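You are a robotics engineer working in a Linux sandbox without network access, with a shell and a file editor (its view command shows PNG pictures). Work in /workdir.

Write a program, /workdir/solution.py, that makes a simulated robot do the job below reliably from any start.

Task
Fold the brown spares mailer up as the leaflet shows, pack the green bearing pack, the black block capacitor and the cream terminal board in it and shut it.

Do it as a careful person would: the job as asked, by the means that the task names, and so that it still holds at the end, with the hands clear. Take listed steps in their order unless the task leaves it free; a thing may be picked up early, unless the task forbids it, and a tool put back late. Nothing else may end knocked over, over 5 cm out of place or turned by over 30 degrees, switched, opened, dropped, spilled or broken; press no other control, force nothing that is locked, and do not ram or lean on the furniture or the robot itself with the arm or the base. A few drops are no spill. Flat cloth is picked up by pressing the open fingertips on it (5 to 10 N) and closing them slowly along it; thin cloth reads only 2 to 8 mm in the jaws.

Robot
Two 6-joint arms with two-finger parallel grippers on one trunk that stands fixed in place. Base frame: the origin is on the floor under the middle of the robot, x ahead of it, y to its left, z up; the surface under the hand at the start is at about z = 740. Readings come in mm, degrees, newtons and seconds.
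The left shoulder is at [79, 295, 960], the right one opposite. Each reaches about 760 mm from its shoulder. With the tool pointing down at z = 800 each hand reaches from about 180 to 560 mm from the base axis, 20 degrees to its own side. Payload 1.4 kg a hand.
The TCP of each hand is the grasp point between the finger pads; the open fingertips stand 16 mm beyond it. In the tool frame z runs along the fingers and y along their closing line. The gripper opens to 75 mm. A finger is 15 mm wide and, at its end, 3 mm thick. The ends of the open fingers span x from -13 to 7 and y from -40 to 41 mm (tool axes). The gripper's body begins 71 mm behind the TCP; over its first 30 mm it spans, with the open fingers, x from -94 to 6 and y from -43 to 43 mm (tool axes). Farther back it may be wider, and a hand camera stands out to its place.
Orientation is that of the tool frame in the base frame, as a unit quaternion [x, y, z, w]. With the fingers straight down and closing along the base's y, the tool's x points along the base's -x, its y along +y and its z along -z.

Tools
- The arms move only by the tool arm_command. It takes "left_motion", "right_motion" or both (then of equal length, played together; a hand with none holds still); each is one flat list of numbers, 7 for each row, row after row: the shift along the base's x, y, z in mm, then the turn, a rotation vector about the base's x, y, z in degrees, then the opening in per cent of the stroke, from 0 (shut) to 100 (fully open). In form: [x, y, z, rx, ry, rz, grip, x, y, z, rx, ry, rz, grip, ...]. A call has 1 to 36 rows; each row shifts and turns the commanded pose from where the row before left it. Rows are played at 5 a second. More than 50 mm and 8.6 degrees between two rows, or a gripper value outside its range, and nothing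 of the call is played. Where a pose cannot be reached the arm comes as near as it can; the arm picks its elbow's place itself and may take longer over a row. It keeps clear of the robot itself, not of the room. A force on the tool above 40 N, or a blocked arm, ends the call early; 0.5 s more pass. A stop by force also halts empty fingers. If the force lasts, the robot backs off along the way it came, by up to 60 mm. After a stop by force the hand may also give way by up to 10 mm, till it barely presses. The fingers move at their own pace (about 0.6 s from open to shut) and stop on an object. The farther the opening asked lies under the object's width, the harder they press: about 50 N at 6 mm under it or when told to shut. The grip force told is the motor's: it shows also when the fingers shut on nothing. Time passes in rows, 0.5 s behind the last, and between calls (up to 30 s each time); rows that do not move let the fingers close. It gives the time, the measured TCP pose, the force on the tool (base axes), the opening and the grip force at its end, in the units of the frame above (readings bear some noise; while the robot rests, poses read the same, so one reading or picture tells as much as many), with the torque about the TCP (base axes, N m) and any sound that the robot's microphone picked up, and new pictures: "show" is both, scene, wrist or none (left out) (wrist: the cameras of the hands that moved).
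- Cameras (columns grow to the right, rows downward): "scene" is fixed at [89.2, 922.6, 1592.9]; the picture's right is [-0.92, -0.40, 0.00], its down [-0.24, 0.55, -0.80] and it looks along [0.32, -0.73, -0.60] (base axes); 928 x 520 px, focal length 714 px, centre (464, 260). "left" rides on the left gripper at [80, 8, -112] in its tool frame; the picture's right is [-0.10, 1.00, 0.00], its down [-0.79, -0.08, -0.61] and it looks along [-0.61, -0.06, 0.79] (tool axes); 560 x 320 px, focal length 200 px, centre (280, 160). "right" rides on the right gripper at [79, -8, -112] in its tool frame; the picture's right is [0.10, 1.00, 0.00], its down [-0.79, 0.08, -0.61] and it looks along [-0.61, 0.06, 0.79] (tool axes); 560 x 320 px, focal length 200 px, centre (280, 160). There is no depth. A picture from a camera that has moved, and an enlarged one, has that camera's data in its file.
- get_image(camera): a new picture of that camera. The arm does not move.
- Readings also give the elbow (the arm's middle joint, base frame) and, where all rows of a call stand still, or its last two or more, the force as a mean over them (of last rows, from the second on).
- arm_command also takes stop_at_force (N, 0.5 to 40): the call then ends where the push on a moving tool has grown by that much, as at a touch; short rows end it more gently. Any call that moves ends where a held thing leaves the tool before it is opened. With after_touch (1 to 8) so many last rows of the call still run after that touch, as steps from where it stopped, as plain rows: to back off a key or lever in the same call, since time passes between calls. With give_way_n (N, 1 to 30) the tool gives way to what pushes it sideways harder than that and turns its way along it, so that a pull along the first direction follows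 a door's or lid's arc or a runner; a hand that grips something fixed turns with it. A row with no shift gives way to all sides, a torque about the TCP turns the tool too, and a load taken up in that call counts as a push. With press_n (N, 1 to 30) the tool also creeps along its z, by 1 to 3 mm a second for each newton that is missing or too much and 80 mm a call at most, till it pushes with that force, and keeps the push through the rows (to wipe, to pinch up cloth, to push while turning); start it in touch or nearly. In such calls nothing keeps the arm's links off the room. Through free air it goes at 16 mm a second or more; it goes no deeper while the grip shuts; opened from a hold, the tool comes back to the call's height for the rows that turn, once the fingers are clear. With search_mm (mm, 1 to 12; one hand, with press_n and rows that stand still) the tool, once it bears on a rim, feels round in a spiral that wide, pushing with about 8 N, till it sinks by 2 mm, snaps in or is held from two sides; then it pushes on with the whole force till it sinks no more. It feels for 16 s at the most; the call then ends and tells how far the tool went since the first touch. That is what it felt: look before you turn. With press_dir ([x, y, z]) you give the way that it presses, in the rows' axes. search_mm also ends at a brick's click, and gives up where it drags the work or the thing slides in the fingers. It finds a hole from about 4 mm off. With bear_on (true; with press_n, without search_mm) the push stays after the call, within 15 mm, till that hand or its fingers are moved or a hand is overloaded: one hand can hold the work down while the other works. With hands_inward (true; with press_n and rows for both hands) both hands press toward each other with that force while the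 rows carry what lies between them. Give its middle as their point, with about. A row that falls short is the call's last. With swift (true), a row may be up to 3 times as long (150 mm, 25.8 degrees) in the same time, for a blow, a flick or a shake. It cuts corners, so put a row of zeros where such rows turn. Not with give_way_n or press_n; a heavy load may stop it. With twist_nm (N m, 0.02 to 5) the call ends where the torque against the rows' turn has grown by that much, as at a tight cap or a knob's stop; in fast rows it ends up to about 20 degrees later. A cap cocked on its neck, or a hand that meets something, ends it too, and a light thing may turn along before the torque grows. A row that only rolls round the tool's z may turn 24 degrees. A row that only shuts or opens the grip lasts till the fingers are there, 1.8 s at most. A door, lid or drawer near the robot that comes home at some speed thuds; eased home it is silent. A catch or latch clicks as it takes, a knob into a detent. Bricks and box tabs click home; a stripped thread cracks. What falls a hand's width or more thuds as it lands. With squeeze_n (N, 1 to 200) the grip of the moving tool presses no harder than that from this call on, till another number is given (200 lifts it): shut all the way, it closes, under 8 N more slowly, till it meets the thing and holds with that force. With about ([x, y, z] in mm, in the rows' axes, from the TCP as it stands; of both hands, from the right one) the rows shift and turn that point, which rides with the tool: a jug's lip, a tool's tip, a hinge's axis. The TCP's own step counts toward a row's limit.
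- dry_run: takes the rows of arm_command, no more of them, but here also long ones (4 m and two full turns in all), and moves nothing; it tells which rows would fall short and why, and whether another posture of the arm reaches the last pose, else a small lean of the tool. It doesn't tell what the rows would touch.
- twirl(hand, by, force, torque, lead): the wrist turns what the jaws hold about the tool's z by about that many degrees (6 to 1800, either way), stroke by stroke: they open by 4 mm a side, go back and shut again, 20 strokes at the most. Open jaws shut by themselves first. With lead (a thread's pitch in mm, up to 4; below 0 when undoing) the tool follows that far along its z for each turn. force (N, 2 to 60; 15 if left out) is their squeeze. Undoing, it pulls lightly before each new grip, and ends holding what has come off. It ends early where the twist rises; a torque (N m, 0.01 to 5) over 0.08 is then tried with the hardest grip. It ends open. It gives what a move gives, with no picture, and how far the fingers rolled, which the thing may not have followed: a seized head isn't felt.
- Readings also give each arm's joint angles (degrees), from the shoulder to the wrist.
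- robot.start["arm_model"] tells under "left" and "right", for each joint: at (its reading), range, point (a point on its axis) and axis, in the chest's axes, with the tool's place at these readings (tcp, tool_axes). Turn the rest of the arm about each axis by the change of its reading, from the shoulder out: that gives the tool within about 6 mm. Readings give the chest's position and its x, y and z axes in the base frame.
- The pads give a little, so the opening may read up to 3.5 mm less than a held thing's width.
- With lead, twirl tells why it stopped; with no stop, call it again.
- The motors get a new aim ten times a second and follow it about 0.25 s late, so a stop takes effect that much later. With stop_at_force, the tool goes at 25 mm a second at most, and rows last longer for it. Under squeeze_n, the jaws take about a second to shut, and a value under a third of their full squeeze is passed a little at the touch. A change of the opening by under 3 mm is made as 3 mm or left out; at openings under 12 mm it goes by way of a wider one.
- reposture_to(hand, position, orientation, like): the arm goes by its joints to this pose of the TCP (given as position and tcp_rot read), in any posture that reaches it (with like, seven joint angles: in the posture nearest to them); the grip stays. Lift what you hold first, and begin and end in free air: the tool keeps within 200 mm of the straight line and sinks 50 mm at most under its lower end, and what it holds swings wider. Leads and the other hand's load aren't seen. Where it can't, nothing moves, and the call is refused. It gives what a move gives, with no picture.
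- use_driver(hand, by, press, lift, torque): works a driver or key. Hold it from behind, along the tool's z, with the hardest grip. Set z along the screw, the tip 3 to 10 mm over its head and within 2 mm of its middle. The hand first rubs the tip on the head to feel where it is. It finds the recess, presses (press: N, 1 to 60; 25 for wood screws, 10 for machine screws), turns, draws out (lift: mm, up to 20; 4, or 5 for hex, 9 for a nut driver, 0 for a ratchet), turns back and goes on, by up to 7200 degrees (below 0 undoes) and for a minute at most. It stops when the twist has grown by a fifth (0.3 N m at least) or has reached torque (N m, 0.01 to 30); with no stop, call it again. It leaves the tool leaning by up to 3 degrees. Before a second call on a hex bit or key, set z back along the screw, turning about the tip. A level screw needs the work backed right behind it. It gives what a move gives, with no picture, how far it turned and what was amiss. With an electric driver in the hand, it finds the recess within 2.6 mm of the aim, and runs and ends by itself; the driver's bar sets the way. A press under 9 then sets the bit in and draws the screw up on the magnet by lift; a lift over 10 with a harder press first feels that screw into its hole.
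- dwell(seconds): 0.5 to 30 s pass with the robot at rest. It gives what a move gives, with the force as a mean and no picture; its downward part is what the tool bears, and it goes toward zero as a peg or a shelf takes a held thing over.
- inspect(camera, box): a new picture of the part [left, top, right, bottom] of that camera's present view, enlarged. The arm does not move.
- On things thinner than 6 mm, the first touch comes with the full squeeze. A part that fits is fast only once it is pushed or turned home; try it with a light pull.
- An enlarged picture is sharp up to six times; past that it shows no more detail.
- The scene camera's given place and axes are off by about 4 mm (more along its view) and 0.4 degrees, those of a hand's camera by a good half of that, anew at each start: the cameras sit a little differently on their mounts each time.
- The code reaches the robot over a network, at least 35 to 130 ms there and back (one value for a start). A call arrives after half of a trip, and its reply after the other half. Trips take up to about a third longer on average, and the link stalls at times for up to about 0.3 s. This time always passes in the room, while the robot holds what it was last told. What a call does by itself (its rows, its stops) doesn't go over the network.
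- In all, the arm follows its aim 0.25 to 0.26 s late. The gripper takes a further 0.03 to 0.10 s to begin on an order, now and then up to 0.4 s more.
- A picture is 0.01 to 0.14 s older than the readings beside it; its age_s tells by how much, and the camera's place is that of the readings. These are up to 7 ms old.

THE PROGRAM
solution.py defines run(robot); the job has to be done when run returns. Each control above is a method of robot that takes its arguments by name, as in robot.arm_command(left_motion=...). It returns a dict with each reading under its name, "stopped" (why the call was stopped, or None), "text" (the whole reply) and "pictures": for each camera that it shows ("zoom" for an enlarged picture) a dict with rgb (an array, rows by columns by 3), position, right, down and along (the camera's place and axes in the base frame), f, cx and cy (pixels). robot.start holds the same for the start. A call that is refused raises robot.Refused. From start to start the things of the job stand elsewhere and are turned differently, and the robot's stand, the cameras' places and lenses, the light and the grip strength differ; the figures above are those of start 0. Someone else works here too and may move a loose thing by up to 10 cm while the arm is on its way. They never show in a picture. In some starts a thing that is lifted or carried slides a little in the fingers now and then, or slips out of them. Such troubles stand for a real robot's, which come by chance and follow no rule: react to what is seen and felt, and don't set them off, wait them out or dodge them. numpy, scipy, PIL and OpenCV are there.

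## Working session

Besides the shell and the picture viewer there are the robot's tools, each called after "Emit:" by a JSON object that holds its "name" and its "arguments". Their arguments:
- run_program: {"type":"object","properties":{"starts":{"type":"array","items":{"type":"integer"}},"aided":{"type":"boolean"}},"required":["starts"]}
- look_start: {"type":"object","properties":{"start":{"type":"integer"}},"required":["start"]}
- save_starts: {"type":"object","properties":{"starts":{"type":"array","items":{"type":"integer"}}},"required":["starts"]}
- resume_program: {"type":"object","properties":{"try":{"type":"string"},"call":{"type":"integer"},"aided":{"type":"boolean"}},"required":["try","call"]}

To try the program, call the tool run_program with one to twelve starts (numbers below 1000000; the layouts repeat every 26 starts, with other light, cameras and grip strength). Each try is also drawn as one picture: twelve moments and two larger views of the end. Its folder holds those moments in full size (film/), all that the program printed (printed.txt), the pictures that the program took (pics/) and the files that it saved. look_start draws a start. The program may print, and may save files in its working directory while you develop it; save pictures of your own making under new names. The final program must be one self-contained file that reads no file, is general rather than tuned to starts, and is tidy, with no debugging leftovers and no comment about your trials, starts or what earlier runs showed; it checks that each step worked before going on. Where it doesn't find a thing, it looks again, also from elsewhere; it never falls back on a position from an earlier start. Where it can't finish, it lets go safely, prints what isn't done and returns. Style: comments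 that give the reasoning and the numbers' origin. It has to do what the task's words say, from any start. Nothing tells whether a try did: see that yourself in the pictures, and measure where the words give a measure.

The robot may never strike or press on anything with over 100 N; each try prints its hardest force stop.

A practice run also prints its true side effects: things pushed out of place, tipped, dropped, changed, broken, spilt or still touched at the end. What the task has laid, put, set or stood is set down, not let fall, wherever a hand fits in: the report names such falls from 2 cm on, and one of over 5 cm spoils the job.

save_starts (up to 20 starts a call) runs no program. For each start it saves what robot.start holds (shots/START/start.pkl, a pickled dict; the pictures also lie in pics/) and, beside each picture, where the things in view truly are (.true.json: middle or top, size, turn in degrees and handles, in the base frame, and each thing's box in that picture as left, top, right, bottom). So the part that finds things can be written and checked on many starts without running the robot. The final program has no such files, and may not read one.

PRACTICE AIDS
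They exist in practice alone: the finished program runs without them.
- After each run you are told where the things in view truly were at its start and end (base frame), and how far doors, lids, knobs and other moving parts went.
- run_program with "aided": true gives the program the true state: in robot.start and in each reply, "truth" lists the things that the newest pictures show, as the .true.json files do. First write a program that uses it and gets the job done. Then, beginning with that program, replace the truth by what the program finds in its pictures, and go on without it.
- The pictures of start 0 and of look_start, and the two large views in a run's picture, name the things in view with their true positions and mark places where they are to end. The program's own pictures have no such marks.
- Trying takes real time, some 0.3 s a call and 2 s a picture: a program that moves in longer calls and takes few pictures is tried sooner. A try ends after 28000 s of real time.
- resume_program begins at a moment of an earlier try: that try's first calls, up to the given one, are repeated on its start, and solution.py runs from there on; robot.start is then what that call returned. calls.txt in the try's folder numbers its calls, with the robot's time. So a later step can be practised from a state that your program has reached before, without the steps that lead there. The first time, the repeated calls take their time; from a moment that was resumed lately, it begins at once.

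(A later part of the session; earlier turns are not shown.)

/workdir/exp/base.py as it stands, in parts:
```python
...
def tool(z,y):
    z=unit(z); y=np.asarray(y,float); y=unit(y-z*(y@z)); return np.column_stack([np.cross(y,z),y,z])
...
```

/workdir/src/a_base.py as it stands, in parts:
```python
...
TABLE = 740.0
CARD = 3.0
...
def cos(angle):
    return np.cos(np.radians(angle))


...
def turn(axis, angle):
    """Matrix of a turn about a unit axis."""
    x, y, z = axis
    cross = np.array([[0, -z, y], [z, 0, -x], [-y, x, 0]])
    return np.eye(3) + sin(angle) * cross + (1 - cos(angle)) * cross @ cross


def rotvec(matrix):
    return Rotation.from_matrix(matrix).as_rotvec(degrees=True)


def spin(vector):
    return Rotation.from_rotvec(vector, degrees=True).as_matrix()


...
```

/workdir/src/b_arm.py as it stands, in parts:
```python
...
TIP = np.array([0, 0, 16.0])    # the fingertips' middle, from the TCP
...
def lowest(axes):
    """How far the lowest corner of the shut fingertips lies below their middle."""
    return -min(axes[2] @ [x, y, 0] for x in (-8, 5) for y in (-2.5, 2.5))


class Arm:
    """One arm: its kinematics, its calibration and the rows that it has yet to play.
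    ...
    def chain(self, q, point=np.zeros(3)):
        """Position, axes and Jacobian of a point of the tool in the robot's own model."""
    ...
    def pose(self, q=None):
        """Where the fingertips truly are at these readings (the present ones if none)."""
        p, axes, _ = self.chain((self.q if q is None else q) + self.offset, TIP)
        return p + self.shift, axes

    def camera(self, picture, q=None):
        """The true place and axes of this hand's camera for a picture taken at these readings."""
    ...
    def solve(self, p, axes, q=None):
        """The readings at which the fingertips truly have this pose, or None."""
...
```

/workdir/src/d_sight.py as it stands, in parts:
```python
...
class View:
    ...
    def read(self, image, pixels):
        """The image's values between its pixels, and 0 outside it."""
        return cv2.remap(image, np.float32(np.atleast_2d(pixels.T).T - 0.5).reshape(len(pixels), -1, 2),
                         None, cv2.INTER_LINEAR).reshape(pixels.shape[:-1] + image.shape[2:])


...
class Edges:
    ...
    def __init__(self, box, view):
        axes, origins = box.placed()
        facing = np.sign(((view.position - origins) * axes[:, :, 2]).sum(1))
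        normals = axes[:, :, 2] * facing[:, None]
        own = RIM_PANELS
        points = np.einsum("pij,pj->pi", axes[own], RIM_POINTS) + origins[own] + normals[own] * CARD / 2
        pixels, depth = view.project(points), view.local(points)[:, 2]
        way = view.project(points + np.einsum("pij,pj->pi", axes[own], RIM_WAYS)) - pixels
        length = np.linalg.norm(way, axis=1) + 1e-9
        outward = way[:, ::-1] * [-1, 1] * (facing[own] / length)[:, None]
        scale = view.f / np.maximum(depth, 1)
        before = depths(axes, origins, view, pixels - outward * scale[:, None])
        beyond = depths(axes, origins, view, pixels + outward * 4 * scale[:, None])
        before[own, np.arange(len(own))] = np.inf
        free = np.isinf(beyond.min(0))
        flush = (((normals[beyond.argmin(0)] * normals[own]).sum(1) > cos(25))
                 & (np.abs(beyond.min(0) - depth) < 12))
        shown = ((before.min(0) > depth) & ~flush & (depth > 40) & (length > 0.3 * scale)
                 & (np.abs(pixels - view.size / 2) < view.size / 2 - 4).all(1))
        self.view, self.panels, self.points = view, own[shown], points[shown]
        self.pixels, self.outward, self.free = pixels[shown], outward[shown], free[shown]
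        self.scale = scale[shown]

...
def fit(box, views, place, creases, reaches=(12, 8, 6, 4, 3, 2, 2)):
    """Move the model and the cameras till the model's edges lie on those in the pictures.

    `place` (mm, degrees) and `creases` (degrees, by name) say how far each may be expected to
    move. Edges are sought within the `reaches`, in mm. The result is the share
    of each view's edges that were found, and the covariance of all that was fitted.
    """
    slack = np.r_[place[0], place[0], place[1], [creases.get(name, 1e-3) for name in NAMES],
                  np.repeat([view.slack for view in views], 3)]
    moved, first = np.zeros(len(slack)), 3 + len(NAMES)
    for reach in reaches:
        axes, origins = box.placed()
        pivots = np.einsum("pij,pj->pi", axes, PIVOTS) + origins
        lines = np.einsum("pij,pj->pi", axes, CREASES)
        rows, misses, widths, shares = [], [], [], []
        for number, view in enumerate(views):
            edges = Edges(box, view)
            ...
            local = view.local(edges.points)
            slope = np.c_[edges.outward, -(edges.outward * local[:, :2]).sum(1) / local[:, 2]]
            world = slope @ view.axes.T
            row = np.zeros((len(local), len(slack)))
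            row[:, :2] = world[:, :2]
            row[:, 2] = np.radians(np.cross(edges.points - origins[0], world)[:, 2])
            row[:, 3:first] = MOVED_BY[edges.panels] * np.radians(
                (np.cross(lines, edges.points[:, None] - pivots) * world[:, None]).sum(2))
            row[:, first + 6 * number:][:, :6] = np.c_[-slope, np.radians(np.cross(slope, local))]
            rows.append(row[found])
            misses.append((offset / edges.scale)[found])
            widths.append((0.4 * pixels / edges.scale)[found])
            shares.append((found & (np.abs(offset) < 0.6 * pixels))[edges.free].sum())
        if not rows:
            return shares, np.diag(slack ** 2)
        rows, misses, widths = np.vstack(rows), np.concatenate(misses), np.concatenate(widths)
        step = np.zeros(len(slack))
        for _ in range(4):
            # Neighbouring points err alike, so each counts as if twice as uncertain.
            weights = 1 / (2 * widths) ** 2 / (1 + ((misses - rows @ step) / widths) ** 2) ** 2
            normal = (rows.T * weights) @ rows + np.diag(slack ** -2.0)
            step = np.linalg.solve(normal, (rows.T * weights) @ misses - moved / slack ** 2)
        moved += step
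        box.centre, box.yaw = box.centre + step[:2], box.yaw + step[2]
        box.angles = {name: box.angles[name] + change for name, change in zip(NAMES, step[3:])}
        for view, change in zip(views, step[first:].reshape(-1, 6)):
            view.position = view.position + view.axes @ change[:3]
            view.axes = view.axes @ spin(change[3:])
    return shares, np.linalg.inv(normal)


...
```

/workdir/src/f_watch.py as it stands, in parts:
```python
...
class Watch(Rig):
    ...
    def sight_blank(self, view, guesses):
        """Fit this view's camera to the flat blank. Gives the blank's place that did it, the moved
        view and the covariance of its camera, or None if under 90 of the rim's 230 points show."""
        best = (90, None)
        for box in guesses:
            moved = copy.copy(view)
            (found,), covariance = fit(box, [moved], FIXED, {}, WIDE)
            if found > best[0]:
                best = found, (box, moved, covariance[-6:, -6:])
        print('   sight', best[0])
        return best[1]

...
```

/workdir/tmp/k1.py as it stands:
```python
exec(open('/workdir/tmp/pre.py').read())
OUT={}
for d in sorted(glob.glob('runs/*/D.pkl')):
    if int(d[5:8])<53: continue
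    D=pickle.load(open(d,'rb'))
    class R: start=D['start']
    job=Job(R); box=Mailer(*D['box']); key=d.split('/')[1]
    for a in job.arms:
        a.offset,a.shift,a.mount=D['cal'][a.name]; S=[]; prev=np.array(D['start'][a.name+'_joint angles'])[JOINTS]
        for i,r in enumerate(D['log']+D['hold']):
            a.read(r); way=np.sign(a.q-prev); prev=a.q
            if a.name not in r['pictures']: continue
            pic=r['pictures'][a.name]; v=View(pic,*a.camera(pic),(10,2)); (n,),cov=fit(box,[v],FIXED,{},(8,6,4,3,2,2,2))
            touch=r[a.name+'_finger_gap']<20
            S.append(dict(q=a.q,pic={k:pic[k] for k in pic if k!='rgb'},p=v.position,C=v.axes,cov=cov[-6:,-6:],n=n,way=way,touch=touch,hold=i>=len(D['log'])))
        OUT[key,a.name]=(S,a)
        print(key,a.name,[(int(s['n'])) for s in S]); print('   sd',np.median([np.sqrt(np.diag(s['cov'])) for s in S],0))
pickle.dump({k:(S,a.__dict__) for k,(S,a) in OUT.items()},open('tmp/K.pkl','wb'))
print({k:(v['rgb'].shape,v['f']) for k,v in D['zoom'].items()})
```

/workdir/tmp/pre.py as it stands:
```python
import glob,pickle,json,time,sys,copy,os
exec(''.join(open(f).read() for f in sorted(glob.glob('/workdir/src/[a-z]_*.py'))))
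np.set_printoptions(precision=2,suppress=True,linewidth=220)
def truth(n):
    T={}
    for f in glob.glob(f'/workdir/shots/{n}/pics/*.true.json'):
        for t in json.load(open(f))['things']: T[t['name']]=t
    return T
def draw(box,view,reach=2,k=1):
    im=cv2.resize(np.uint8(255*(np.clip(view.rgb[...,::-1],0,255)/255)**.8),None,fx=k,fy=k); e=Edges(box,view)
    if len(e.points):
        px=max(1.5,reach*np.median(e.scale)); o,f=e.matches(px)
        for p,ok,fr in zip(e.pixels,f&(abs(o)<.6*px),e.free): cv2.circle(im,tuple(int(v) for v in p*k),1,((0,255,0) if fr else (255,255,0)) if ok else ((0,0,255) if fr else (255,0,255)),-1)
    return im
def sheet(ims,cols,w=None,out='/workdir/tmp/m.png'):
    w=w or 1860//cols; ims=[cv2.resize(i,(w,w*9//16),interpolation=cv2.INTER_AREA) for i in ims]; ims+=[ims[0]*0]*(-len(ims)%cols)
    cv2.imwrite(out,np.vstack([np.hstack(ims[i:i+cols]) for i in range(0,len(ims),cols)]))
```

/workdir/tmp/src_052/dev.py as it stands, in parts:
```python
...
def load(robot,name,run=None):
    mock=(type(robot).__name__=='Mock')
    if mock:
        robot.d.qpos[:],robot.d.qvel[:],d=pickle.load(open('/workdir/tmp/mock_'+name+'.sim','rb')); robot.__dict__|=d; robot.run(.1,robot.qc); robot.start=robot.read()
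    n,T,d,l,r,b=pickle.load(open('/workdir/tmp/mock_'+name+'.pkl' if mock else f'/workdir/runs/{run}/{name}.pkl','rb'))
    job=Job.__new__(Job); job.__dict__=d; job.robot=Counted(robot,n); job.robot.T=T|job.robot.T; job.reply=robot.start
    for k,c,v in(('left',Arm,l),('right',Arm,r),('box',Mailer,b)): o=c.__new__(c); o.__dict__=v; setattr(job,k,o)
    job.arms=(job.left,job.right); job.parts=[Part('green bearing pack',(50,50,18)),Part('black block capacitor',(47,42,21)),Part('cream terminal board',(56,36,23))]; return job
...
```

View /workdir/tmp/m.png

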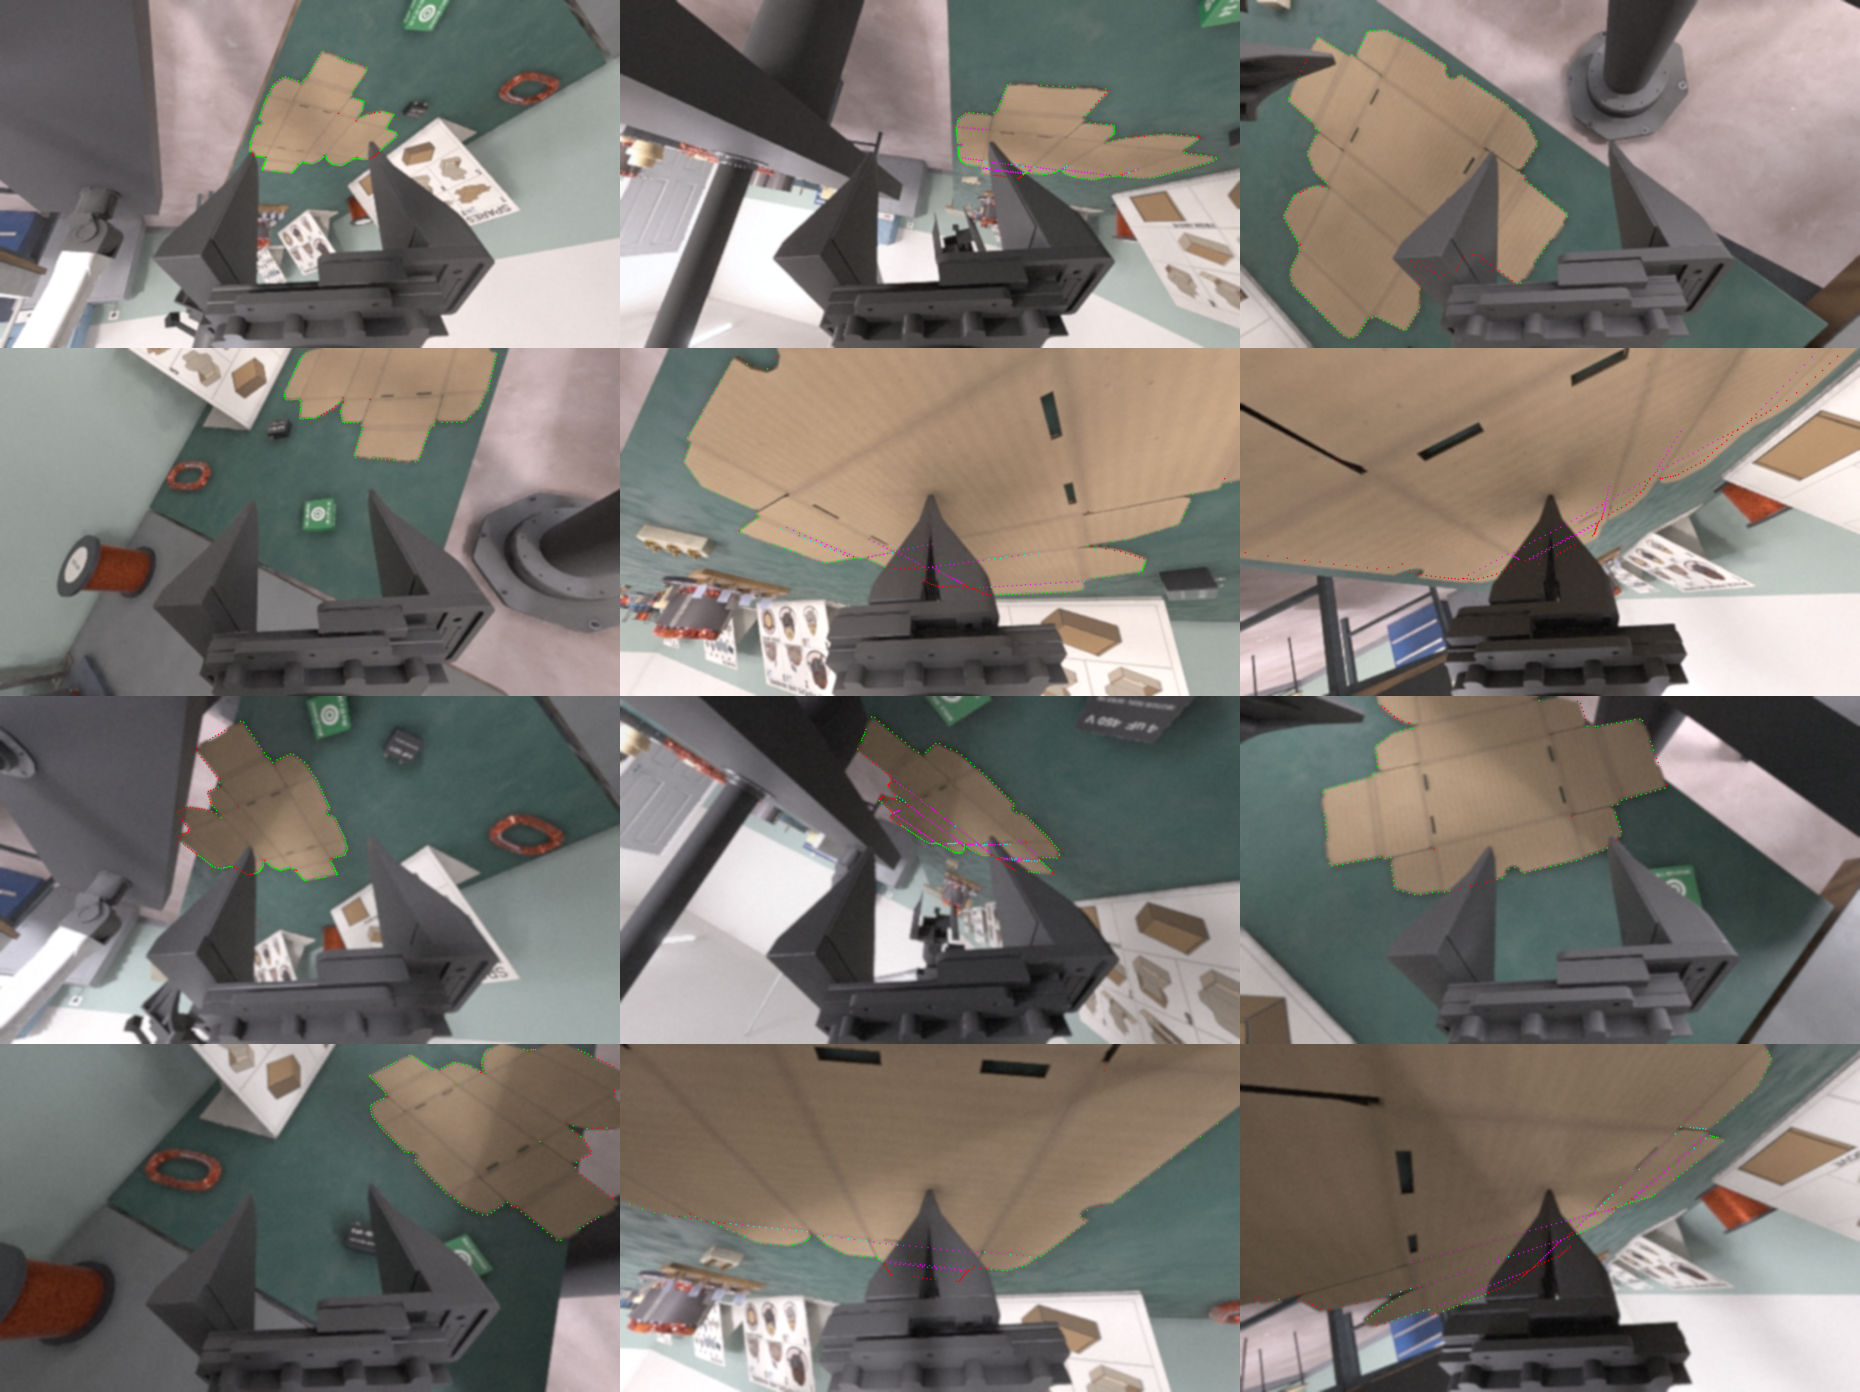

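```bash
cd /workdir; python3 - <<'E'
s=open('src/d_sight.py').read()
s=s.replace('''        flush = (((normals[beyond.argmin(0)] * normals[own]).sum(1) > cos(25))
                 & (np.abs(beyond.min(0) - depth) < 12))
''','''        behind = beyond.argmin(0)
        flush = (~free & ((normals[behind] * normals[own]).sum(1) > cos(25))
                 & (((points - origins[behind]) * normals[behind]).sum(1) < 4))
''')
s=s.replace("np.repeat([view.slack for view in views], 3)]","np.ravel([[*np.repeat(view.slack, 3), 0.5] for view in views])]")
s=s.replace("row[:, first + 6 * number:][:, :6] = np.c_[-slope, np.radians(np.cross(slope, local))]","row[:, first + 7 * number:][:, :7] = np.c_[-slope, np.radians(np.cross(slope, local)),\n                                                       edges.free / edges.scale]")
s=s.replace("misses.append((offset / edges.scale)[found])","misses.append(((offset - edges.free * moved[first + 7 * number + 6]) / edges.scale)[found])")
s=s.replace("step[first:].reshape(-1, 6)","step[first:].reshape(-1, 7)").replace("spin(change[3:])","spin(change[3:6])")
s=s.replace("    return shares, np.linalg.inv(normal)","    fit.moved = moved\n    return shares, np.linalg.inv(normal)")
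open('src/d_sight.py','w').write(s)
s=open('src/f_watch.py').read().replace("covariance[-6:, -6:]","covariance[-7:-1, -7:-1]"); open('src/f_watch.py','w').write(s)
E
sed -i 's/cov\[-6:,-6:\]/cov[-7:-1,-7:-1],bias=fit.moved[-1]/; s/print(key,a.name,\[(int(s\[.n.\])) for s in S\]); /print(key,a.name,np.array([s["bias"] for s in S])); /' tmp/k1.py; OMP_NUM_THREADS=1 timeout 500 python3 tmp/k1.py
cat > tmp/k2.py <<'E'
exec(open('/workdir/tmp/pre.py').read())
K=pickle.load(open('tmp/K.pkl','rb'))
def fk(a,q,link=None):
    axes,origin=np.eye(3),np.zeros(3); P=[];L=[]
    for j,(pivot,axis,angle) in enumerate(zip(a.points,a.axes,q-a.at)):
        P.append(axes@pivot+origin); L.append(axes@axis); axes=axes@turn(axis,angle); origin=P[-1]-axes@pivot
        if link is not None: link.append(axes)
    return axes@(a.tcp+a.tool@TIP)+origin,axes@a.tool,np.array(P),np.array(L)
def grav(a,q):
    p,R,P,A=fk(a,q); com=[(P[0]+P[1])/2,(P[1]+P[2])/2,(P[2]+P[3])/2,(P[3]+P[4])/2,(P[4]+P[5])/2,p+R@[-35,0,-111]]; m=[.1,1.3,1.1,.45,.4,.7]
    return np.array([sum(A[j]@np.cross(com[i]-P[j],[0,0,-9.81e-3*m[i]]) for i in range(j,6)) for j in range(6)])
OBS={}
for key,(S,d) in K.items():
    a=Arm.__new__(Arm); a.__dict__=d; O=[]
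    for s in S:
        pos,C=a.camera(s['pic'],s['q']); tip,ax=a.pose(s['q']); lk=[]; fk(a,s['q']+a.offset,lk); J=a.chain(s['q']+a.offset,TIP)[2]
        Jt=np.vstack([np.radians(J[:3]),J[3:]]); T=np.eye(6); T[:3,3:]=np.radians(np.cross(np.eye(3),pos-tip)).T; B=np.kron(np.eye(2),C.T)@T
        g=grav(a,s['q'])
        cols=dict(off=Jt,shift=np.eye(6)[:,:3],sag=Jt*g,dir=Jt*s['way'],gb=Jt*np.tanh(g/.05),scale=Jt*(s['q']-[15,25,100,30,80,0])/57,
                  brot=np.vstack([np.radians(np.cross(np.eye(3),tip-a.points[0]-a.shift)).T,np.eye(3)]),tool=np.vstack([ax,0*ax]),**{f'l{j+1}':np.vstack([lk[j],0*ax]) for j in range(5)})
        O.append(dict(y=np.r_[C.T@(s['p']-pos),rotvec(C.T@s['C'])],B=B,cols=cols,cov=s['cov']+(B@Jt)@(B@Jt).T*.05**2+np.diag(np.repeat([.2,.02],3)**2),use=not s['touch'] and s['n']>=90,touch=s['touch'],hold=s['hold'],z=tip[2]-lowest(ax)-TABLE-CARD+.7,n=s['n']))
    OBS[key]=(O,dict(off=a.offset,shift=a.shift,mount=a.mount))
N=dict(off=6,shift=3,sag=6,dir=6,gb=6,scale=6,brot=3,tool=3,l1=3,l2=3,l3=3,l4=3,l5=3,mount=6)
def run(own,shared={},show=False):
    own=dict(off=3,shift=15,mount=np.repeat([2.5,.3],3))|own; idx={}; n=0; sig=[]; mean=[]
    for key,terms in [(None,shared)]+[(k,own) for k in OBS]:
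        for t,s in terms.items(): idx[key,t]=slice(n,n+N[t]); n+=N[t]; sig+=list(np.ones(N[t])*s); mean+=list(-OBS[key][1].get(t,np.zeros(N[t])) if key else np.zeros(N[t]))
    def design(key,o):
        tip=np.zeros((6,n)); cam=np.zeros((6,n))
        for (k,t),sl in idx.items():
            if k in(None,key):
                if t=='mount': cam[:,sl]=np.eye(6)
                else: tip[:,sl]=o['cols'][t]
        return tip,cam+o['B']@tip
    A=[np.diag(1/np.array(sig))]; y=[np.array(mean)/sig]
    for key,(O,_) in OBS.items():
        for o in O:
            if o['use']: W=np.linalg.cholesky(np.linalg.inv(o['cov'])).T; A.append(W@design(key,o)[1]); y.append(W@o['y'])
    A=np.vstack(A); y=np.concatenate(y); x=np.linalg.lstsq(A,y,rcond=None)[0]; chi=((A@x-y)**2).sum(); ev=chi+np.linalg.slogdet(A.T@A)[1]+2*np.log(sig).sum()
    z=np.array([o['z']+(design(key,o)[0]@x)[2] for key,(O,_) in OBS.items() for o in O if o['touch']])
    E=np.array([np.linalg.solve(o['B'],o['y']-design(key,o)[1]@x) for key,(O,_) in OBS.items() for o in O if o['use']])
    print({k:v for k,v in own.items() if k not in('off','shift','mount')},shared,'chi %.0f/%d evid %.0f'%(chi,len(y)-n,ev),'tip rms',np.sqrt((E**2).mean(0)),'touch %.2f+-%.2f'%(z.mean(),z.std()))
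    if show:
        print('   z',z)
        for t in shared: print('   ',t,x[idx[None,t]])
        for key in OBS: print('   ',key,*[f'{t}{x[idx[key,t]]+OBS[key][1].get(t,0)}' for t in own])
if __name__=='__main__':
    run({},show=True)
    for t,s in(('sag',.3),('dir',.2),('gb',.5),('scale',1),('brot',.7),('tool',3),('l1',3),('l2',3),('l3',3),('l4',3),('l5',3)): run({t:s}); run({},{t:s})
E
OMP_NUM_THREADS=1 timeout 500 python3 tmp/k2.py
```

```text
053_start0 left [ 0.25  0.31  0.15  0.25  0.26  0.24  0.28  0.25  0.28  0.21  0.18  0.13  0.19  0.06  0.29  0.28 -0.01  0.  ]
   sd [1.21 1.05 1.1  0.18 0.17 0.12]
053_start0 right [0.4  0.41 0.34 0.37 0.39 0.38 0.38 0.36 0.34 0.4  0.29 0.25 0.43 0.3  0.41 0.38 0.26 0.06]
   sd [1.26 1.16 1.18 0.18 0.2  0.12]
053_start18 left [0.43 0.44 0.4  0.38 0.46 0.41 0.43 0.45 0.31 0.41 0.43 0.27 0.41 0.27 0.5  0.44 0.45 0.  ]
   sd [1.4  1.6  1.86 0.19 0.18 0.13]
053_start18 right [0.6  0.5  0.47 0.26 0.5  0.44 0.44 0.47 0.55 0.62 0.42 0.21 0.56 0.53 0.46 0.33 0.56 0.05]
   sd [1.54 1.62 1.61 0.23 0.2  0.12]
053_start3 left [ 0.31  0.37  0.17  0.12  0.28  0.19  0.46  0.3   0.34  0.3   0.32 -0.02  0.28  0.26  0.27  0.31  0.07  0.1 ]
   sd [2.16 2.   1.77 0.26 0.26 0.17]
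053_start3 right [ 0.34  0.34  0.24  0.4   0.36  0.47  0.34  0.47  0.39  0.36  0.14 -0.11  0.35  0.34  0.28  0.34  0.1  -0.03]
   sd [1.45 1.49 1.09 0.27 0.27 0.13]
053_start6 left [0.38 0.37 0.27 0.39 0.34 0.35 0.44 0.45 0.44 0.4  0.47 0.45 0.39 0.42 0.22 0.43 0.09 0.  ]
   sd [1.38 1.25 1.58 0.17 0.19 0.12]
053_start6 right [ 0.44  0.44  0.29  0.42  0.34  0.39  0.33  0.32  0.46  0.46  0.4   0.48  0.46  0.45  0.47  0.46  0.26 -0.05]
   sd [1.18 1.01 1.   0.16 0.18 0.11]
{'left': ((320, 560, 3), 336.8), 'right': ((320, 560, 3), 336.8), 'scene': ((520, 928, 3), 939.3)}
{} {} chi 2166/750 evid 2920 tip rms [1.5  1.43 1.13 0.31 0.31 0.21] touch 0.65+-1.80
   z [ 2.2   1.97  1.38  1.56  3.76  3.82  0.64  0.42 -2.64 -1.83 -0.64 -0.41 -1.38 -0.72  0.8   1.52]
    ('053_start0', 'left') off[ 0.29 -0.36  0.98 -2.93  0.17  2.22] shift[-10.69   6.81   3.35] mount[-0.17 -0.93  1.59 -0.05  0.03  0.02]
    ('053_start0', 'right') off[ 0.08 -0.68  0.87 -4.55  1.24  1.5 ] shift[-21.73   6.31   2.41] mount[-2.15 -2.28 -5.52 -0.08 -0.08  0.05]
    ('053_start18', 'left') off[-0.33 -0.04  0.92 -5.73  1.36 -3.16] shift[-21.54 -16.62   3.96] mount[-0.68  0.26  0.37 -0.18 -0.13 -0.02]
    ('053_start18', 'right') off[-0.36 -0.76  1.33  1.42  0.09  0.33] shift[10.97 -6.3  -1.77] mount[-0.71  0.29 -8.95  0.14  0.07  0.1 ]
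    ('053_start3', 'left') off[-0.97 -0.28  1.33  7.31 -0.99  0.71] shift[34.17 -5.11 -8.19] mount[ 0.06  1.37  3.37 -0.11  0.02  0.  ]
    ('053_start3', 'right') off[-0.23 -0.34  0.82 -1.08 -0.64  2.34] shift[-0.2  -4.37 -0.98] mount[1.16 2.14 0.38 0.41 0.06 0.03]
    ('053_start6', 'left') off[ 0.89 -0.18  0.99 -0.52  2.6  -1.94] shift[-2.55  2.38  1.47] mount[-2.48  2.81 -3.56  0.07 -0.16  0.  ]
    ('053_start6', 'right') off[ 0.3  -0.38  0.95 -1.01  2.19  4.01] shift[-7.06  8.24  0.92] mount[ 0.13  5.8  -1.08 -0.29 -0.08 -0.03]
{'sag': 0.3} {} chi 1716/750 evid 2576 tip rms [1.23 1.45 0.99 0.3  0.21 0.21] touch 0.84+-1.10
{} {'sag': 0.3} chi 1742/750 evid 2518 tip rms [1.26 1.49 1.01 0.31 0.22 0.21] touch 0.86+-1.61
{'dir': 0.2} {} chi 1544/750 evid 2483 tip rms [1.32 1.26 1.15 0.29 0.26 0.18] touch 1.12+-1.64
{} {'dir': 0.2} chi 1580/750 evid 2369 tip rms [1.31 1.29 1.16 0.29 0.27 0.18] touch 1.09+-1.78
{'gb': 0.5} {} chi 1728/750 evid 2590 tip rms [1.32 1.5  1.07 0.27 0.23 0.2 ] touch 1.82+-1.44
{} {'gb': 0.5} chi 1770/750 evid 2544 tip rms [1.34 1.51 1.08 0.27 0.24 0.2 ] touch 1.86+-1.66
{'scale': 1} {} chi 1799/750 evid 2798 tip rms [1.29 1.35 1.18 0.29 0.24 0.22] touch 0.82+-1.75
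{} {'scale': 1} chi 1925/750 evid 2723 tip rms [1.35 1.34 1.11 0.29 0.25 0.23] touch 0.64+-1.82
{'brot': 0.7} {} chi 1389/750 evid 2210 tip rms [1.21 1.23 0.85 0.2  0.27 0.2 ] touch -1.34+-0.92
{} {'brot': 0.7} chi 1683/750 evid 2450 tip rms [1.25 1.45 0.89 0.28 0.3  0.2 ] touch -1.37+-1.50
{'tool': 3} {} chi 2146/750 evid 2921 tip rms [1.5  1.43 1.13 0.31 0.31 0.21] touch 1.65+-2.02
{} {'tool': 3} chi 2160/750 evid 2922 tip rms [1.51 1.42 1.13 0.31 0.31 0.21] touch 2.25+-1.80
{'l1': 3} {} chi 1810/750 evid 2608 tip rms [1.19 1.41 1.35 0.3  0.3  0.21] touch -1.76+-1.32
{} {'l1': 3} chi 1968/750 evid 2732 tip rms [1.37 1.34 1.13 0.31 0.3  0.21] touch -0.83+-1.62
{'l2': 3} {} chi 2113/750 evid 2918 tip rms [1.47 1.44 1.12 0.3  0.31 0.21] touch 0.74+-1.79
{} {'l2': 3} chi 2141/750 evid 2909 tip rms [1.49 1.47 1.14 0.31 0.31 0.21] touch 0.73+-1.73
{'l3': 3} {} chi 2024/750 evid 2828 tip rms [1.39 1.32 1.44 0.32 0.3  0.21] touch 0.12+-1.73
{} {'l3': 3} chi 2080/750 evid 2845 tip rms [1.45 1.33 1.32 0.32 0.3  0.21] touch 0.17+-1.67
{'l4': 3} {} chi 2098/750 evid 2923 tip rms [1.44 1.45 1.16 0.3  0.31 0.22] touch 0.31+-1.65
{} {'l4': 3} chi 2132/750 evid 2901 tip rms [1.45 1.45 1.11 0.31 0.31 0.21] touch 0.45+-1.72
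{'l5': 3} {} chi 2095/750 evid 2906 tip rms [1.47 1.44 1.16 0.3  0.31 0.22] touch 1.02+-1.69
{} {'l5': 3} chi 2139/750 evid 2906 tip rms [1.53 1.44 1.12 0.31 0.31 0.22] touch 1.98+-1.73
```

```bash
cd /workdir; cat > tmp/k3.py <<'E'
__name__='x'; exec(open('/workdir/tmp/k2.py').read())
own={'brot':.7}; sh={'dir':.2}
run(own,sh,True)
for t,s in(('sag',.3),('dir',.1),('gb',.5),('scale',1),('tool',3),('l1',3),('l2',3),('l3',3),('l4',3),('l5',3)):
    run(own|{t:s},sh)
    if t!='dir': run(own,sh|{t:s})
E
OMP_NUM_THREADS=1 timeout 500 python3 tmp/k3.py
```

```text
{'brot': 0.7} {'dir': 0.2} chi 692/750 evid 1549 tip rms [1.   0.93 0.82 0.15 0.2  0.14] touch -1.00+-0.84
   z [-0.45 -1.4   0.28 -0.79  0.65 -0.04 -1.85 -2.28 -1.89 -1.4  -1.32 -2.27 -0.76 -0.62 -1.14 -0.65]
    dir [-0.15 -0.04 -0.11 -0.21 -0.12 -0.09]
    ('053_start0', 'left') off[ 0.49  0.84  0.2  -2.56 -0.02  2.52] shift[-12.93   8.66   0.81] mount[ 0.39 -0.77  2.25 -0.05 -0.06 -0.08] brot[ 0.13 -1.1  -0.03]
    ('053_start0', 'right') off[ 0.23  0.3   0.22 -4.22  1.26  1.72] shift[-23.77   5.18  -0.54] mount[-2.27 -1.69 -4.78 -0.03 -0.03  0.1 ] brot[ 0.15 -0.88  0.01]
    ('053_start18', 'left') off[-0.07  0.84 -0.   -5.31  0.78 -2.66] shift[-24.07 -14.28   3.51] mount[-0.65 -0.95  1.74 -0.19 -0.11 -0.03] brot[ 0.82 -0.82  0.  ]
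    ('053_start18', 'right') off[-0.19  0.75  0.31  1.75 -0.15  0.7 ] shift[ 7.98 -7.14 -3.39] mount[-1.06 -0.26 -8.71  0.05  0.14  0.17] brot[-0.35 -1.15 -0.01]
    ('053_start3', 'left') off[-0.69 -0.5   1.05  7.53 -1.22  0.95] shift[34.11 -2.83 -6.72] mount[-0.26  0.09  4.92 -0.15  0.03  0.01] brot[0.43 0.09 0.04]
    ('053_start3', 'right') off[-0.06  0.49  0.19 -0.8  -0.69  2.64] shift[-2.4  -5.49 -1.99] mount[0.93 1.65 1.11 0.34 0.12 0.08] brot[-0.16 -0.75 -0.  ]
    ('053_start6', 'left') off[ 0.99  0.01  0.59 -0.31  2.42 -1.75] shift[-3.59  4.16  1.96] mount[-2.66  2.06 -2.44  0.06 -0.16  0.01] brot[ 0.23 -0.12 -0.05]
    ('053_start6', 'right') off[ 0.44  0.7   0.2  -0.64  2.05  4.29] shift[-9.31  6.8  -1.43] mount[-0.13  5.87 -0.51 -0.28 -0.04  0.03] brot[-0.05 -0.95  0.02]
{'brot': 0.7, 'sag': 0.3} {'dir': 0.2} chi 441/750 evid 1399 tip rms [0.94 0.86 0.72 0.12 0.13 0.13] touch -0.69+-0.57
{'brot': 0.7} {'dir': 0.2, 'sag': 0.3} chi 407/750 evid 1284 tip rms [0.91 0.88 0.71 0.11 0.13 0.13] touch -0.51+-0.72
{'brot': 0.7, 'dir': 0.1} {'dir': 0.2} chi 662/750 evid 1623 tip rms [1.01 0.92 0.81 0.15 0.2  0.13] touch -0.95+-0.75
{'brot': 0.7, 'gb': 0.5} {'dir': 0.2} chi 470/750 evid 1432 tip rms [0.95 0.92 0.84 0.14 0.13 0.13] touch -0.35+-0.48
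{'brot': 0.7} {'dir': 0.2, 'gb': 0.5} chi 487/750 evid 1363 tip rms [0.95 0.94 0.84 0.14 0.14 0.13] touch -0.34+-0.65
{'brot': 0.7, 'scale': 1} {'dir': 0.2} chi 519/750 evid 1613 tip rms [0.85 0.93 0.83 0.13 0.14 0.12] touch -0.57+-0.77
{'brot': 0.7} {'dir': 0.2, 'scale': 1} chi 557/750 evid 1455 tip rms [0.9  0.94 0.8  0.12 0.15 0.13] touch -0.51+-0.99
{'brot': 0.7, 'tool': 3} {'dir': 0.2} chi 673/750 evid 1550 tip rms [1.   0.93 0.82 0.15 0.2  0.14] touch -0.43+-1.53
{'brot': 0.7} {'dir': 0.2, 'tool': 3} chi 690/750 evid 1554 tip rms [1.01 0.93 0.82 0.15 0.2  0.14] touch -0.09+-0.84
{'brot': 0.7, 'l1': 3} {'dir': 0.2} chi 656/750 evid 1554 tip rms [0.94 0.84 0.86 0.15 0.2  0.14] touch -1.56+-0.72
{'brot': 0.7} {'dir': 0.2, 'l1': 3} chi 681/750 evid 1547 tip rms [1.01 0.88 0.82 0.15 0.2  0.14] touch -1.27+-0.82
{'brot': 0.7, 'l2': 3} {'dir': 0.2} chi 655/750 evid 1562 tip rms [0.95 0.93 0.8  0.15 0.2  0.14] touch -0.97+-0.79
{'brot': 0.7} {'dir': 0.2, 'l2': 3} chi 674/750 evid 1545 tip rms [1.04 0.94 0.84 0.15 0.2  0.14] touch -0.94+-0.77
{'brot': 0.7, 'l3': 3} {'dir': 0.2} chi 638/750 evid 1543 tip rms [0.93 0.89 0.91 0.15 0.2  0.13] touch -1.34+-0.72
{'brot': 0.7} {'dir': 0.2, 'l3': 3} chi 667/750 evid 1534 tip rms [1.01 0.88 0.83 0.15 0.2  0.14] touch -1.26+-0.68
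{'brot': 0.7, 'l4': 3} {'dir': 0.2} chi 662/750 evid 1588 tip rms [0.95 0.94 0.82 0.15 0.2  0.14] touch -0.88+-0.72
{'brot': 0.7} {'dir': 0.2, 'l4': 3} chi 676/750 evid 1547 tip rms [0.99 0.95 0.81 0.15 0.2  0.14] touch -0.72+-0.86
{'brot': 0.7, 'l5': 3} {'dir': 0.2} chi 669/750 evid 1580 tip rms [0.97 0.92 0.83 0.15 0.2  0.14] touch -0.40+-1.65
{'brot': 0.7} {'dir': 0.2, 'l5': 3} chi 687/750 evid 1556 tip rms [1.01 0.94 0.82 0.15 0.2  0.14] touch -0.04+-0.82
```

```bash
cd /workdir; cat > tmp/k3.py <<'E'
__name__='x'; exec(open('/workdir/tmp/k2.py').read())
own={'brot':.7}; sh={'dir':.2,'sag':1}
run(own,sh,True)
for t,s in(('sag',.1),('gb',.3),('scale',1),('tool',3),('l1',3),('l3',3)):
    run(own|{t:s},sh)
    if t!='sag': run(own,sh|{t:s})
run(own,sh|{'gb':.3},True)
print(np.percentile([np.abs(o['cols']['sag'][3:]).sum(0) for O,_ in OBS.values() for o in O],[0,50,100],axis=0))
E
OMP_NUM_THREADS=1 timeout 500 python3 tmp/k3.py
```

```text
{'brot': 0.7} {'dir': 0.2, 'sag': 1} chi 397/750 evid 1284 tip rms [0.92 0.88 0.71 0.11 0.13 0.13] touch -0.49+-0.73
   z [ 0.6  -0.59  0.81  0.15  0.47 -0.5  -0.63 -1.46 -0.3  -0.6   0.01 -0.89 -0.75 -0.99 -1.62 -1.61]
    dir [-0.15 -0.05 -0.03 -0.08 -0.08 -0.07]
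    sag [0.   0.04 0.08 0.49 0.89 0.66]
    ('053_start0', 'left') off[ 0.39  0.79 -0.13 -2.7  -0.12  2.42] shift[-13.05   8.35   1.95] mount[ 0.5  -1.5   3.45  0.01  0.01 -0.04] brot[-0.07 -1.37 -0.02]
    ('053_start0', 'right') off[ 0.14  0.28  0.07 -4.57  1.15  1.62] shift[-23.67   5.45   1.4 ] mount[-2.16 -2.37 -3.55  0.03 -0.09  0.05] brot[ 0.31 -1.15  0.01]
    ('053_start18', 'left') off[-0.13  0.78 -0.25 -5.51  0.68 -2.73] shift[-23.95 -14.21   4.82] mount[-0.68 -1.55  2.91 -0.09 -0.06  0.02] brot[ 0.61 -1.08  0.01]
    ('053_start18', 'right') off[-0.26  0.72 -0.05  1.58 -0.25  0.64] shift[ 7.79 -7.12 -1.92] mount[-1.11 -0.99 -7.4   0.13  0.1   0.14] brot[-0.22 -1.41 -0.01]
    ('053_start3', 'left') off[-0.76 -0.73  0.73  7.43 -1.34  0.91] shift[33.97 -2.92 -5.91] mount[ 0.12 -0.91  6.19 -0.1   0.07  0.04] brot[ 0.32 -0.13  0.04]
    ('053_start3', 'right') off[-0.13  0.34 -0.14 -0.9  -0.78  2.58] shift[-2.5  -5.24 -0.36] mount[1.   0.58 2.27 0.37 0.04 0.02] brot[-0.08 -0.95 -0.01]
    ('053_start6', 'left') off[ 0.93 -0.07  0.21 -0.38  2.29 -1.81] shift[-3.59  4.15  2.43] mount[-2.56  1.44 -1.35  0.15 -0.1   0.04] brot[ 0.05 -0.41 -0.05]
    ('053_start6', 'right') off[ 0.35  0.7  -0.08 -0.88  1.92  4.19] shift[-9.19  7.03  0.07] mount[-0.14  5.16  0.56 -0.22 -0.1  -0.02] brot[ 0.11 -1.23  0.02]
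{'brot': 0.7, 'sag': 0.1} {'dir': 0.2, 'sag': 1} chi 385/750 evid 1315 tip rms [0.93 0.86 0.71 0.11 0.12 0.13] touch -0.50+-0.63
{'brot': 0.7, 'gb': 0.3} {'dir': 0.2, 'sag': 1} chi 366/750 evid 1332 tip rms [0.93 0.86 0.77 0.11 0.12 0.13] touch -0.54+-0.69
{'brot': 0.7} {'dir': 0.2, 'sag': 1, 'gb': 0.3} chi 381/750 evid 1281 tip rms [0.94 0.88 0.78 0.11 0.13 0.13] touch -0.59+-0.76
{'brot': 0.7, 'scale': 1} {'dir': 0.2, 'sag': 1} chi 340/750 evid 1457 tip rms [0.87 0.82 0.72 0.11 0.12 0.12] touch -0.57+-0.57
{'brot': 0.7} {'dir': 0.2, 'sag': 1, 'scale': 1} chi 373/750 evid 1292 tip rms [0.91 0.84 0.68 0.11 0.12 0.13] touch -0.53+-0.70
{'brot': 0.7, 'tool': 3} {'dir': 0.2, 'sag': 1} chi 378/750 evid 1286 tip rms [0.91 0.88 0.72 0.11 0.13 0.13] touch -0.60+-1.16
{'brot': 0.7} {'dir': 0.2, 'sag': 1, 'tool': 3} chi 396/750 evid 1290 tip rms [0.91 0.88 0.71 0.11 0.13 0.13] touch -0.65+-0.73
{'brot': 0.7, 'l1': 3} {'dir': 0.2, 'sag': 1} chi 368/750 evid 1296 tip rms [0.86 0.83 0.76 0.11 0.12 0.13] touch -0.61+-0.65
{'brot': 0.7} {'dir': 0.2, 'sag': 1, 'l1': 3} chi 392/750 evid 1288 tip rms [0.91 0.88 0.71 0.11 0.13 0.13] touch -0.52+-0.76
{'brot': 0.7, 'l3': 3} {'dir': 0.2, 'sag': 1} chi 374/750 evid 1309 tip rms [0.86 0.87 0.72 0.11 0.13 0.13] touch -0.48+-0.71
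{'brot': 0.7} {'dir': 0.2, 'sag': 1, 'l3': 3} chi 392/750 evid 1290 tip rms [0.91 0.87 0.7  0.11 0.13 0.13] touch -0.53+-0.74
{'brot': 0.7} {'dir': 0.2, 'sag': 1, 'gb': 0.3} chi 381/750 evid 1281 tip rms [0.94 0.88 0.78 0.11 0.13 0.13] touch -0.59+-0.76
   z [ 0.55 -0.84  0.7  -0.17  0.57 -0.6  -0.67 -1.76 -0.15 -0.68 -0.07 -1.22 -0.7  -1.15 -1.52 -1.69]
    dir [-0.15 -0.05 -0.02 -0.06 -0.08 -0.07]
    sag [0.   0.04 0.01 0.35 0.71 0.05]
    gb [0.   0.02 0.03 0.11 0.04 0.04]
    ('053_start0', 'left') off[ 0.38  0.65  0.19 -2.68 -0.12  2.4 ] shift[-13.02   8.34   1.95] mount[ 0.47 -1.52  3.49  0.    0.01 -0.04] brot[-0.05 -1.32 -0.02]
    ('053_start0', 'right') off[ 0.11  0.17  0.35 -4.52  1.16  1.59] shift[-23.71   5.62   1.41] mount[-2.13 -2.41 -3.55  0.02 -0.08  0.05] brot[ 0.3  -1.1   0.01]
    ('053_start18', 'left') off[-0.16  0.68 -0.01 -5.43  0.69 -2.76] shift[-24.06 -14.32   4.77] mount[-0.76 -1.59  2.92 -0.11 -0.07  0.01] brot[ 0.61 -1.04  0.01]
    ('053_start18', 'right') off[-0.27  0.59  0.24  1.62 -0.26  0.63] shift[ 7.75 -7.09 -2.01] mount[-1.09 -1.03 -7.35  0.12  0.11  0.14] brot[-0.25 -1.37 -0.01]
    ('053_start3', 'left') off[-0.79 -0.88  1.04  7.46 -1.34  0.88] shift[34.02 -2.92 -5.74] mount[ 0.07 -0.98  6.29 -0.11  0.07  0.04] brot[ 0.35 -0.06  0.04]
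    ('053_start3', 'right') off[-0.13  0.15  0.17 -0.86 -0.79  2.59] shift[-2.37 -5.3  -0.39] mount[1.05 0.5  2.3  0.35 0.04 0.02] brot[-0.13 -0.87 -0.01]
    ('053_start6', 'left') off[ 0.92 -0.19  0.47 -0.32  2.28 -1.83] shift[-3.64  4.17  2.34] mount[-2.6   1.43 -1.32  0.14 -0.11  0.04] brot[ 0.07 -0.37 -0.05]
    ('053_start6', 'right') off[ 0.34  0.57  0.21 -0.85  1.92  4.18] shift[-9.18  7.04  0.04] mount[-0.09  5.15  0.59 -0.23 -0.09 -0.02] brot[ 0.08 -1.18  0.02]
[[ 0.    3.9   4.43  0.02  0.    0.  ]
 [ 0.    8.15  6.22  0.66  0.36  0.01]
 [ 0.   18.64  7.83  1.69  0.81  0.08]]
```

```bash
cd /workdir
cat > tmp/k3.py <<'E'
__name__='x'; src=open('/workdir/tmp/k2.py').read()
for com in ([-35,0,-95],[-45,0,-125],[-45,0,-60]):
    exec(src.replace("g=grav(a,s['q'])",f"g=-a.chain(s['q'],np.array({com},float))[2][2]/100"))
    print(com); run({'brot':.7,'mount':np.array([2.3,2.3,4.5,.25,.25,.25])},{'dir':.2,'sag':1},com[2]==-95)
E
OMP_NUM_THREADS=1 timeout 500 python3 tmp/k3.py
```

```text
[-35, 0, -95]
{'brot': 0.7} {'dir': 0.2, 'sag': 1} chi 393/750 evid 1277 tip rms [0.89 0.89 0.69 0.11 0.13 0.13] touch -0.87+-0.84
   z [ 0.36 -0.95  0.67 -0.25  0.12 -1.07 -1.   -1.95 -0.59 -0.96 -0.08 -1.14 -1.18 -1.57 -2.09 -2.27]
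    dir [-0.15 -0.05 -0.04 -0.09 -0.08 -0.07]
    sag [0.   0.12 0.13 0.39 0.7  0.27]
    ('053_start0', 'left') off[ 0.4   0.76 -0.1  -2.63 -0.11  2.44] shift[-13.28   8.55   2.1 ] mount[ 0.53 -1.48  3.57  0.03  0.   -0.04] brot[-0.07 -1.38 -0.02]
    ('053_start0', 'right') off[ 0.16  0.24  0.07 -4.46  1.15  1.66] shift[-23.87   5.25   1.39] mount[-2.21 -2.38 -3.49  0.05 -0.08  0.03] brot[ 0.32 -1.17  0.01]
    ('053_start18', 'left') off[-0.12  0.72 -0.24 -5.42  0.67 -2.72] shift[-24.21 -13.96   4.91] mount[-0.68 -1.6   3.14 -0.07 -0.05  0.  ] brot[ 0.61 -1.09  0.01]
    ('053_start18', 'right') off[-0.25  0.68 -0.03  1.67 -0.25  0.67] shift[ 7.64 -7.21 -1.91] mount[-1.14 -0.95 -7.45  0.14  0.1   0.13] brot[-0.21 -1.43 -0.01]
    ('053_start3', 'left') off[-0.74 -0.77  0.73  7.51 -1.34  0.95] shift[33.67 -2.6  -5.75] mount[ 0.21 -0.91  6.4  -0.08  0.06  0.02] brot[ 0.33 -0.14  0.04]
    ('053_start3', 'right') off[-0.12  0.32 -0.14 -0.81 -0.78  2.59] shift[-2.8  -5.46 -0.33] mount[0.92 0.56 2.45 0.38 0.05 0.03] brot[-0.07 -0.97 -0.01]
    ('053_start6', 'left') off[ 0.94 -0.11  0.24 -0.3   2.29 -1.81] shift[-3.77  4.33  2.62] mount[-2.6   1.41 -1.25  0.16 -0.09  0.03] brot[ 0.04 -0.42 -0.05]
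    ('053_start6', 'right') off[ 0.37  0.66 -0.06 -0.79  1.92  4.22] shift[-9.45  6.82  0.21] mount[-0.2   5.12  0.7  -0.2  -0.09 -0.03] brot[ 0.11 -1.24  0.02]
[-45, 0, -125]
{'brot': 0.7} {'dir': 0.2, 'sag': 1} chi 395/750 evid 1277 tip rms [0.9  0.88 0.69 0.11 0.13 0.13] touch -0.90+-0.82
[-45, 0, -60]
{'brot': 0.7} {'dir': 0.2, 'sag': 1} chi 406/750 evid 1291 tip rms [0.9  0.88 0.69 0.11 0.13 0.13] touch -0.93+-0.79
```

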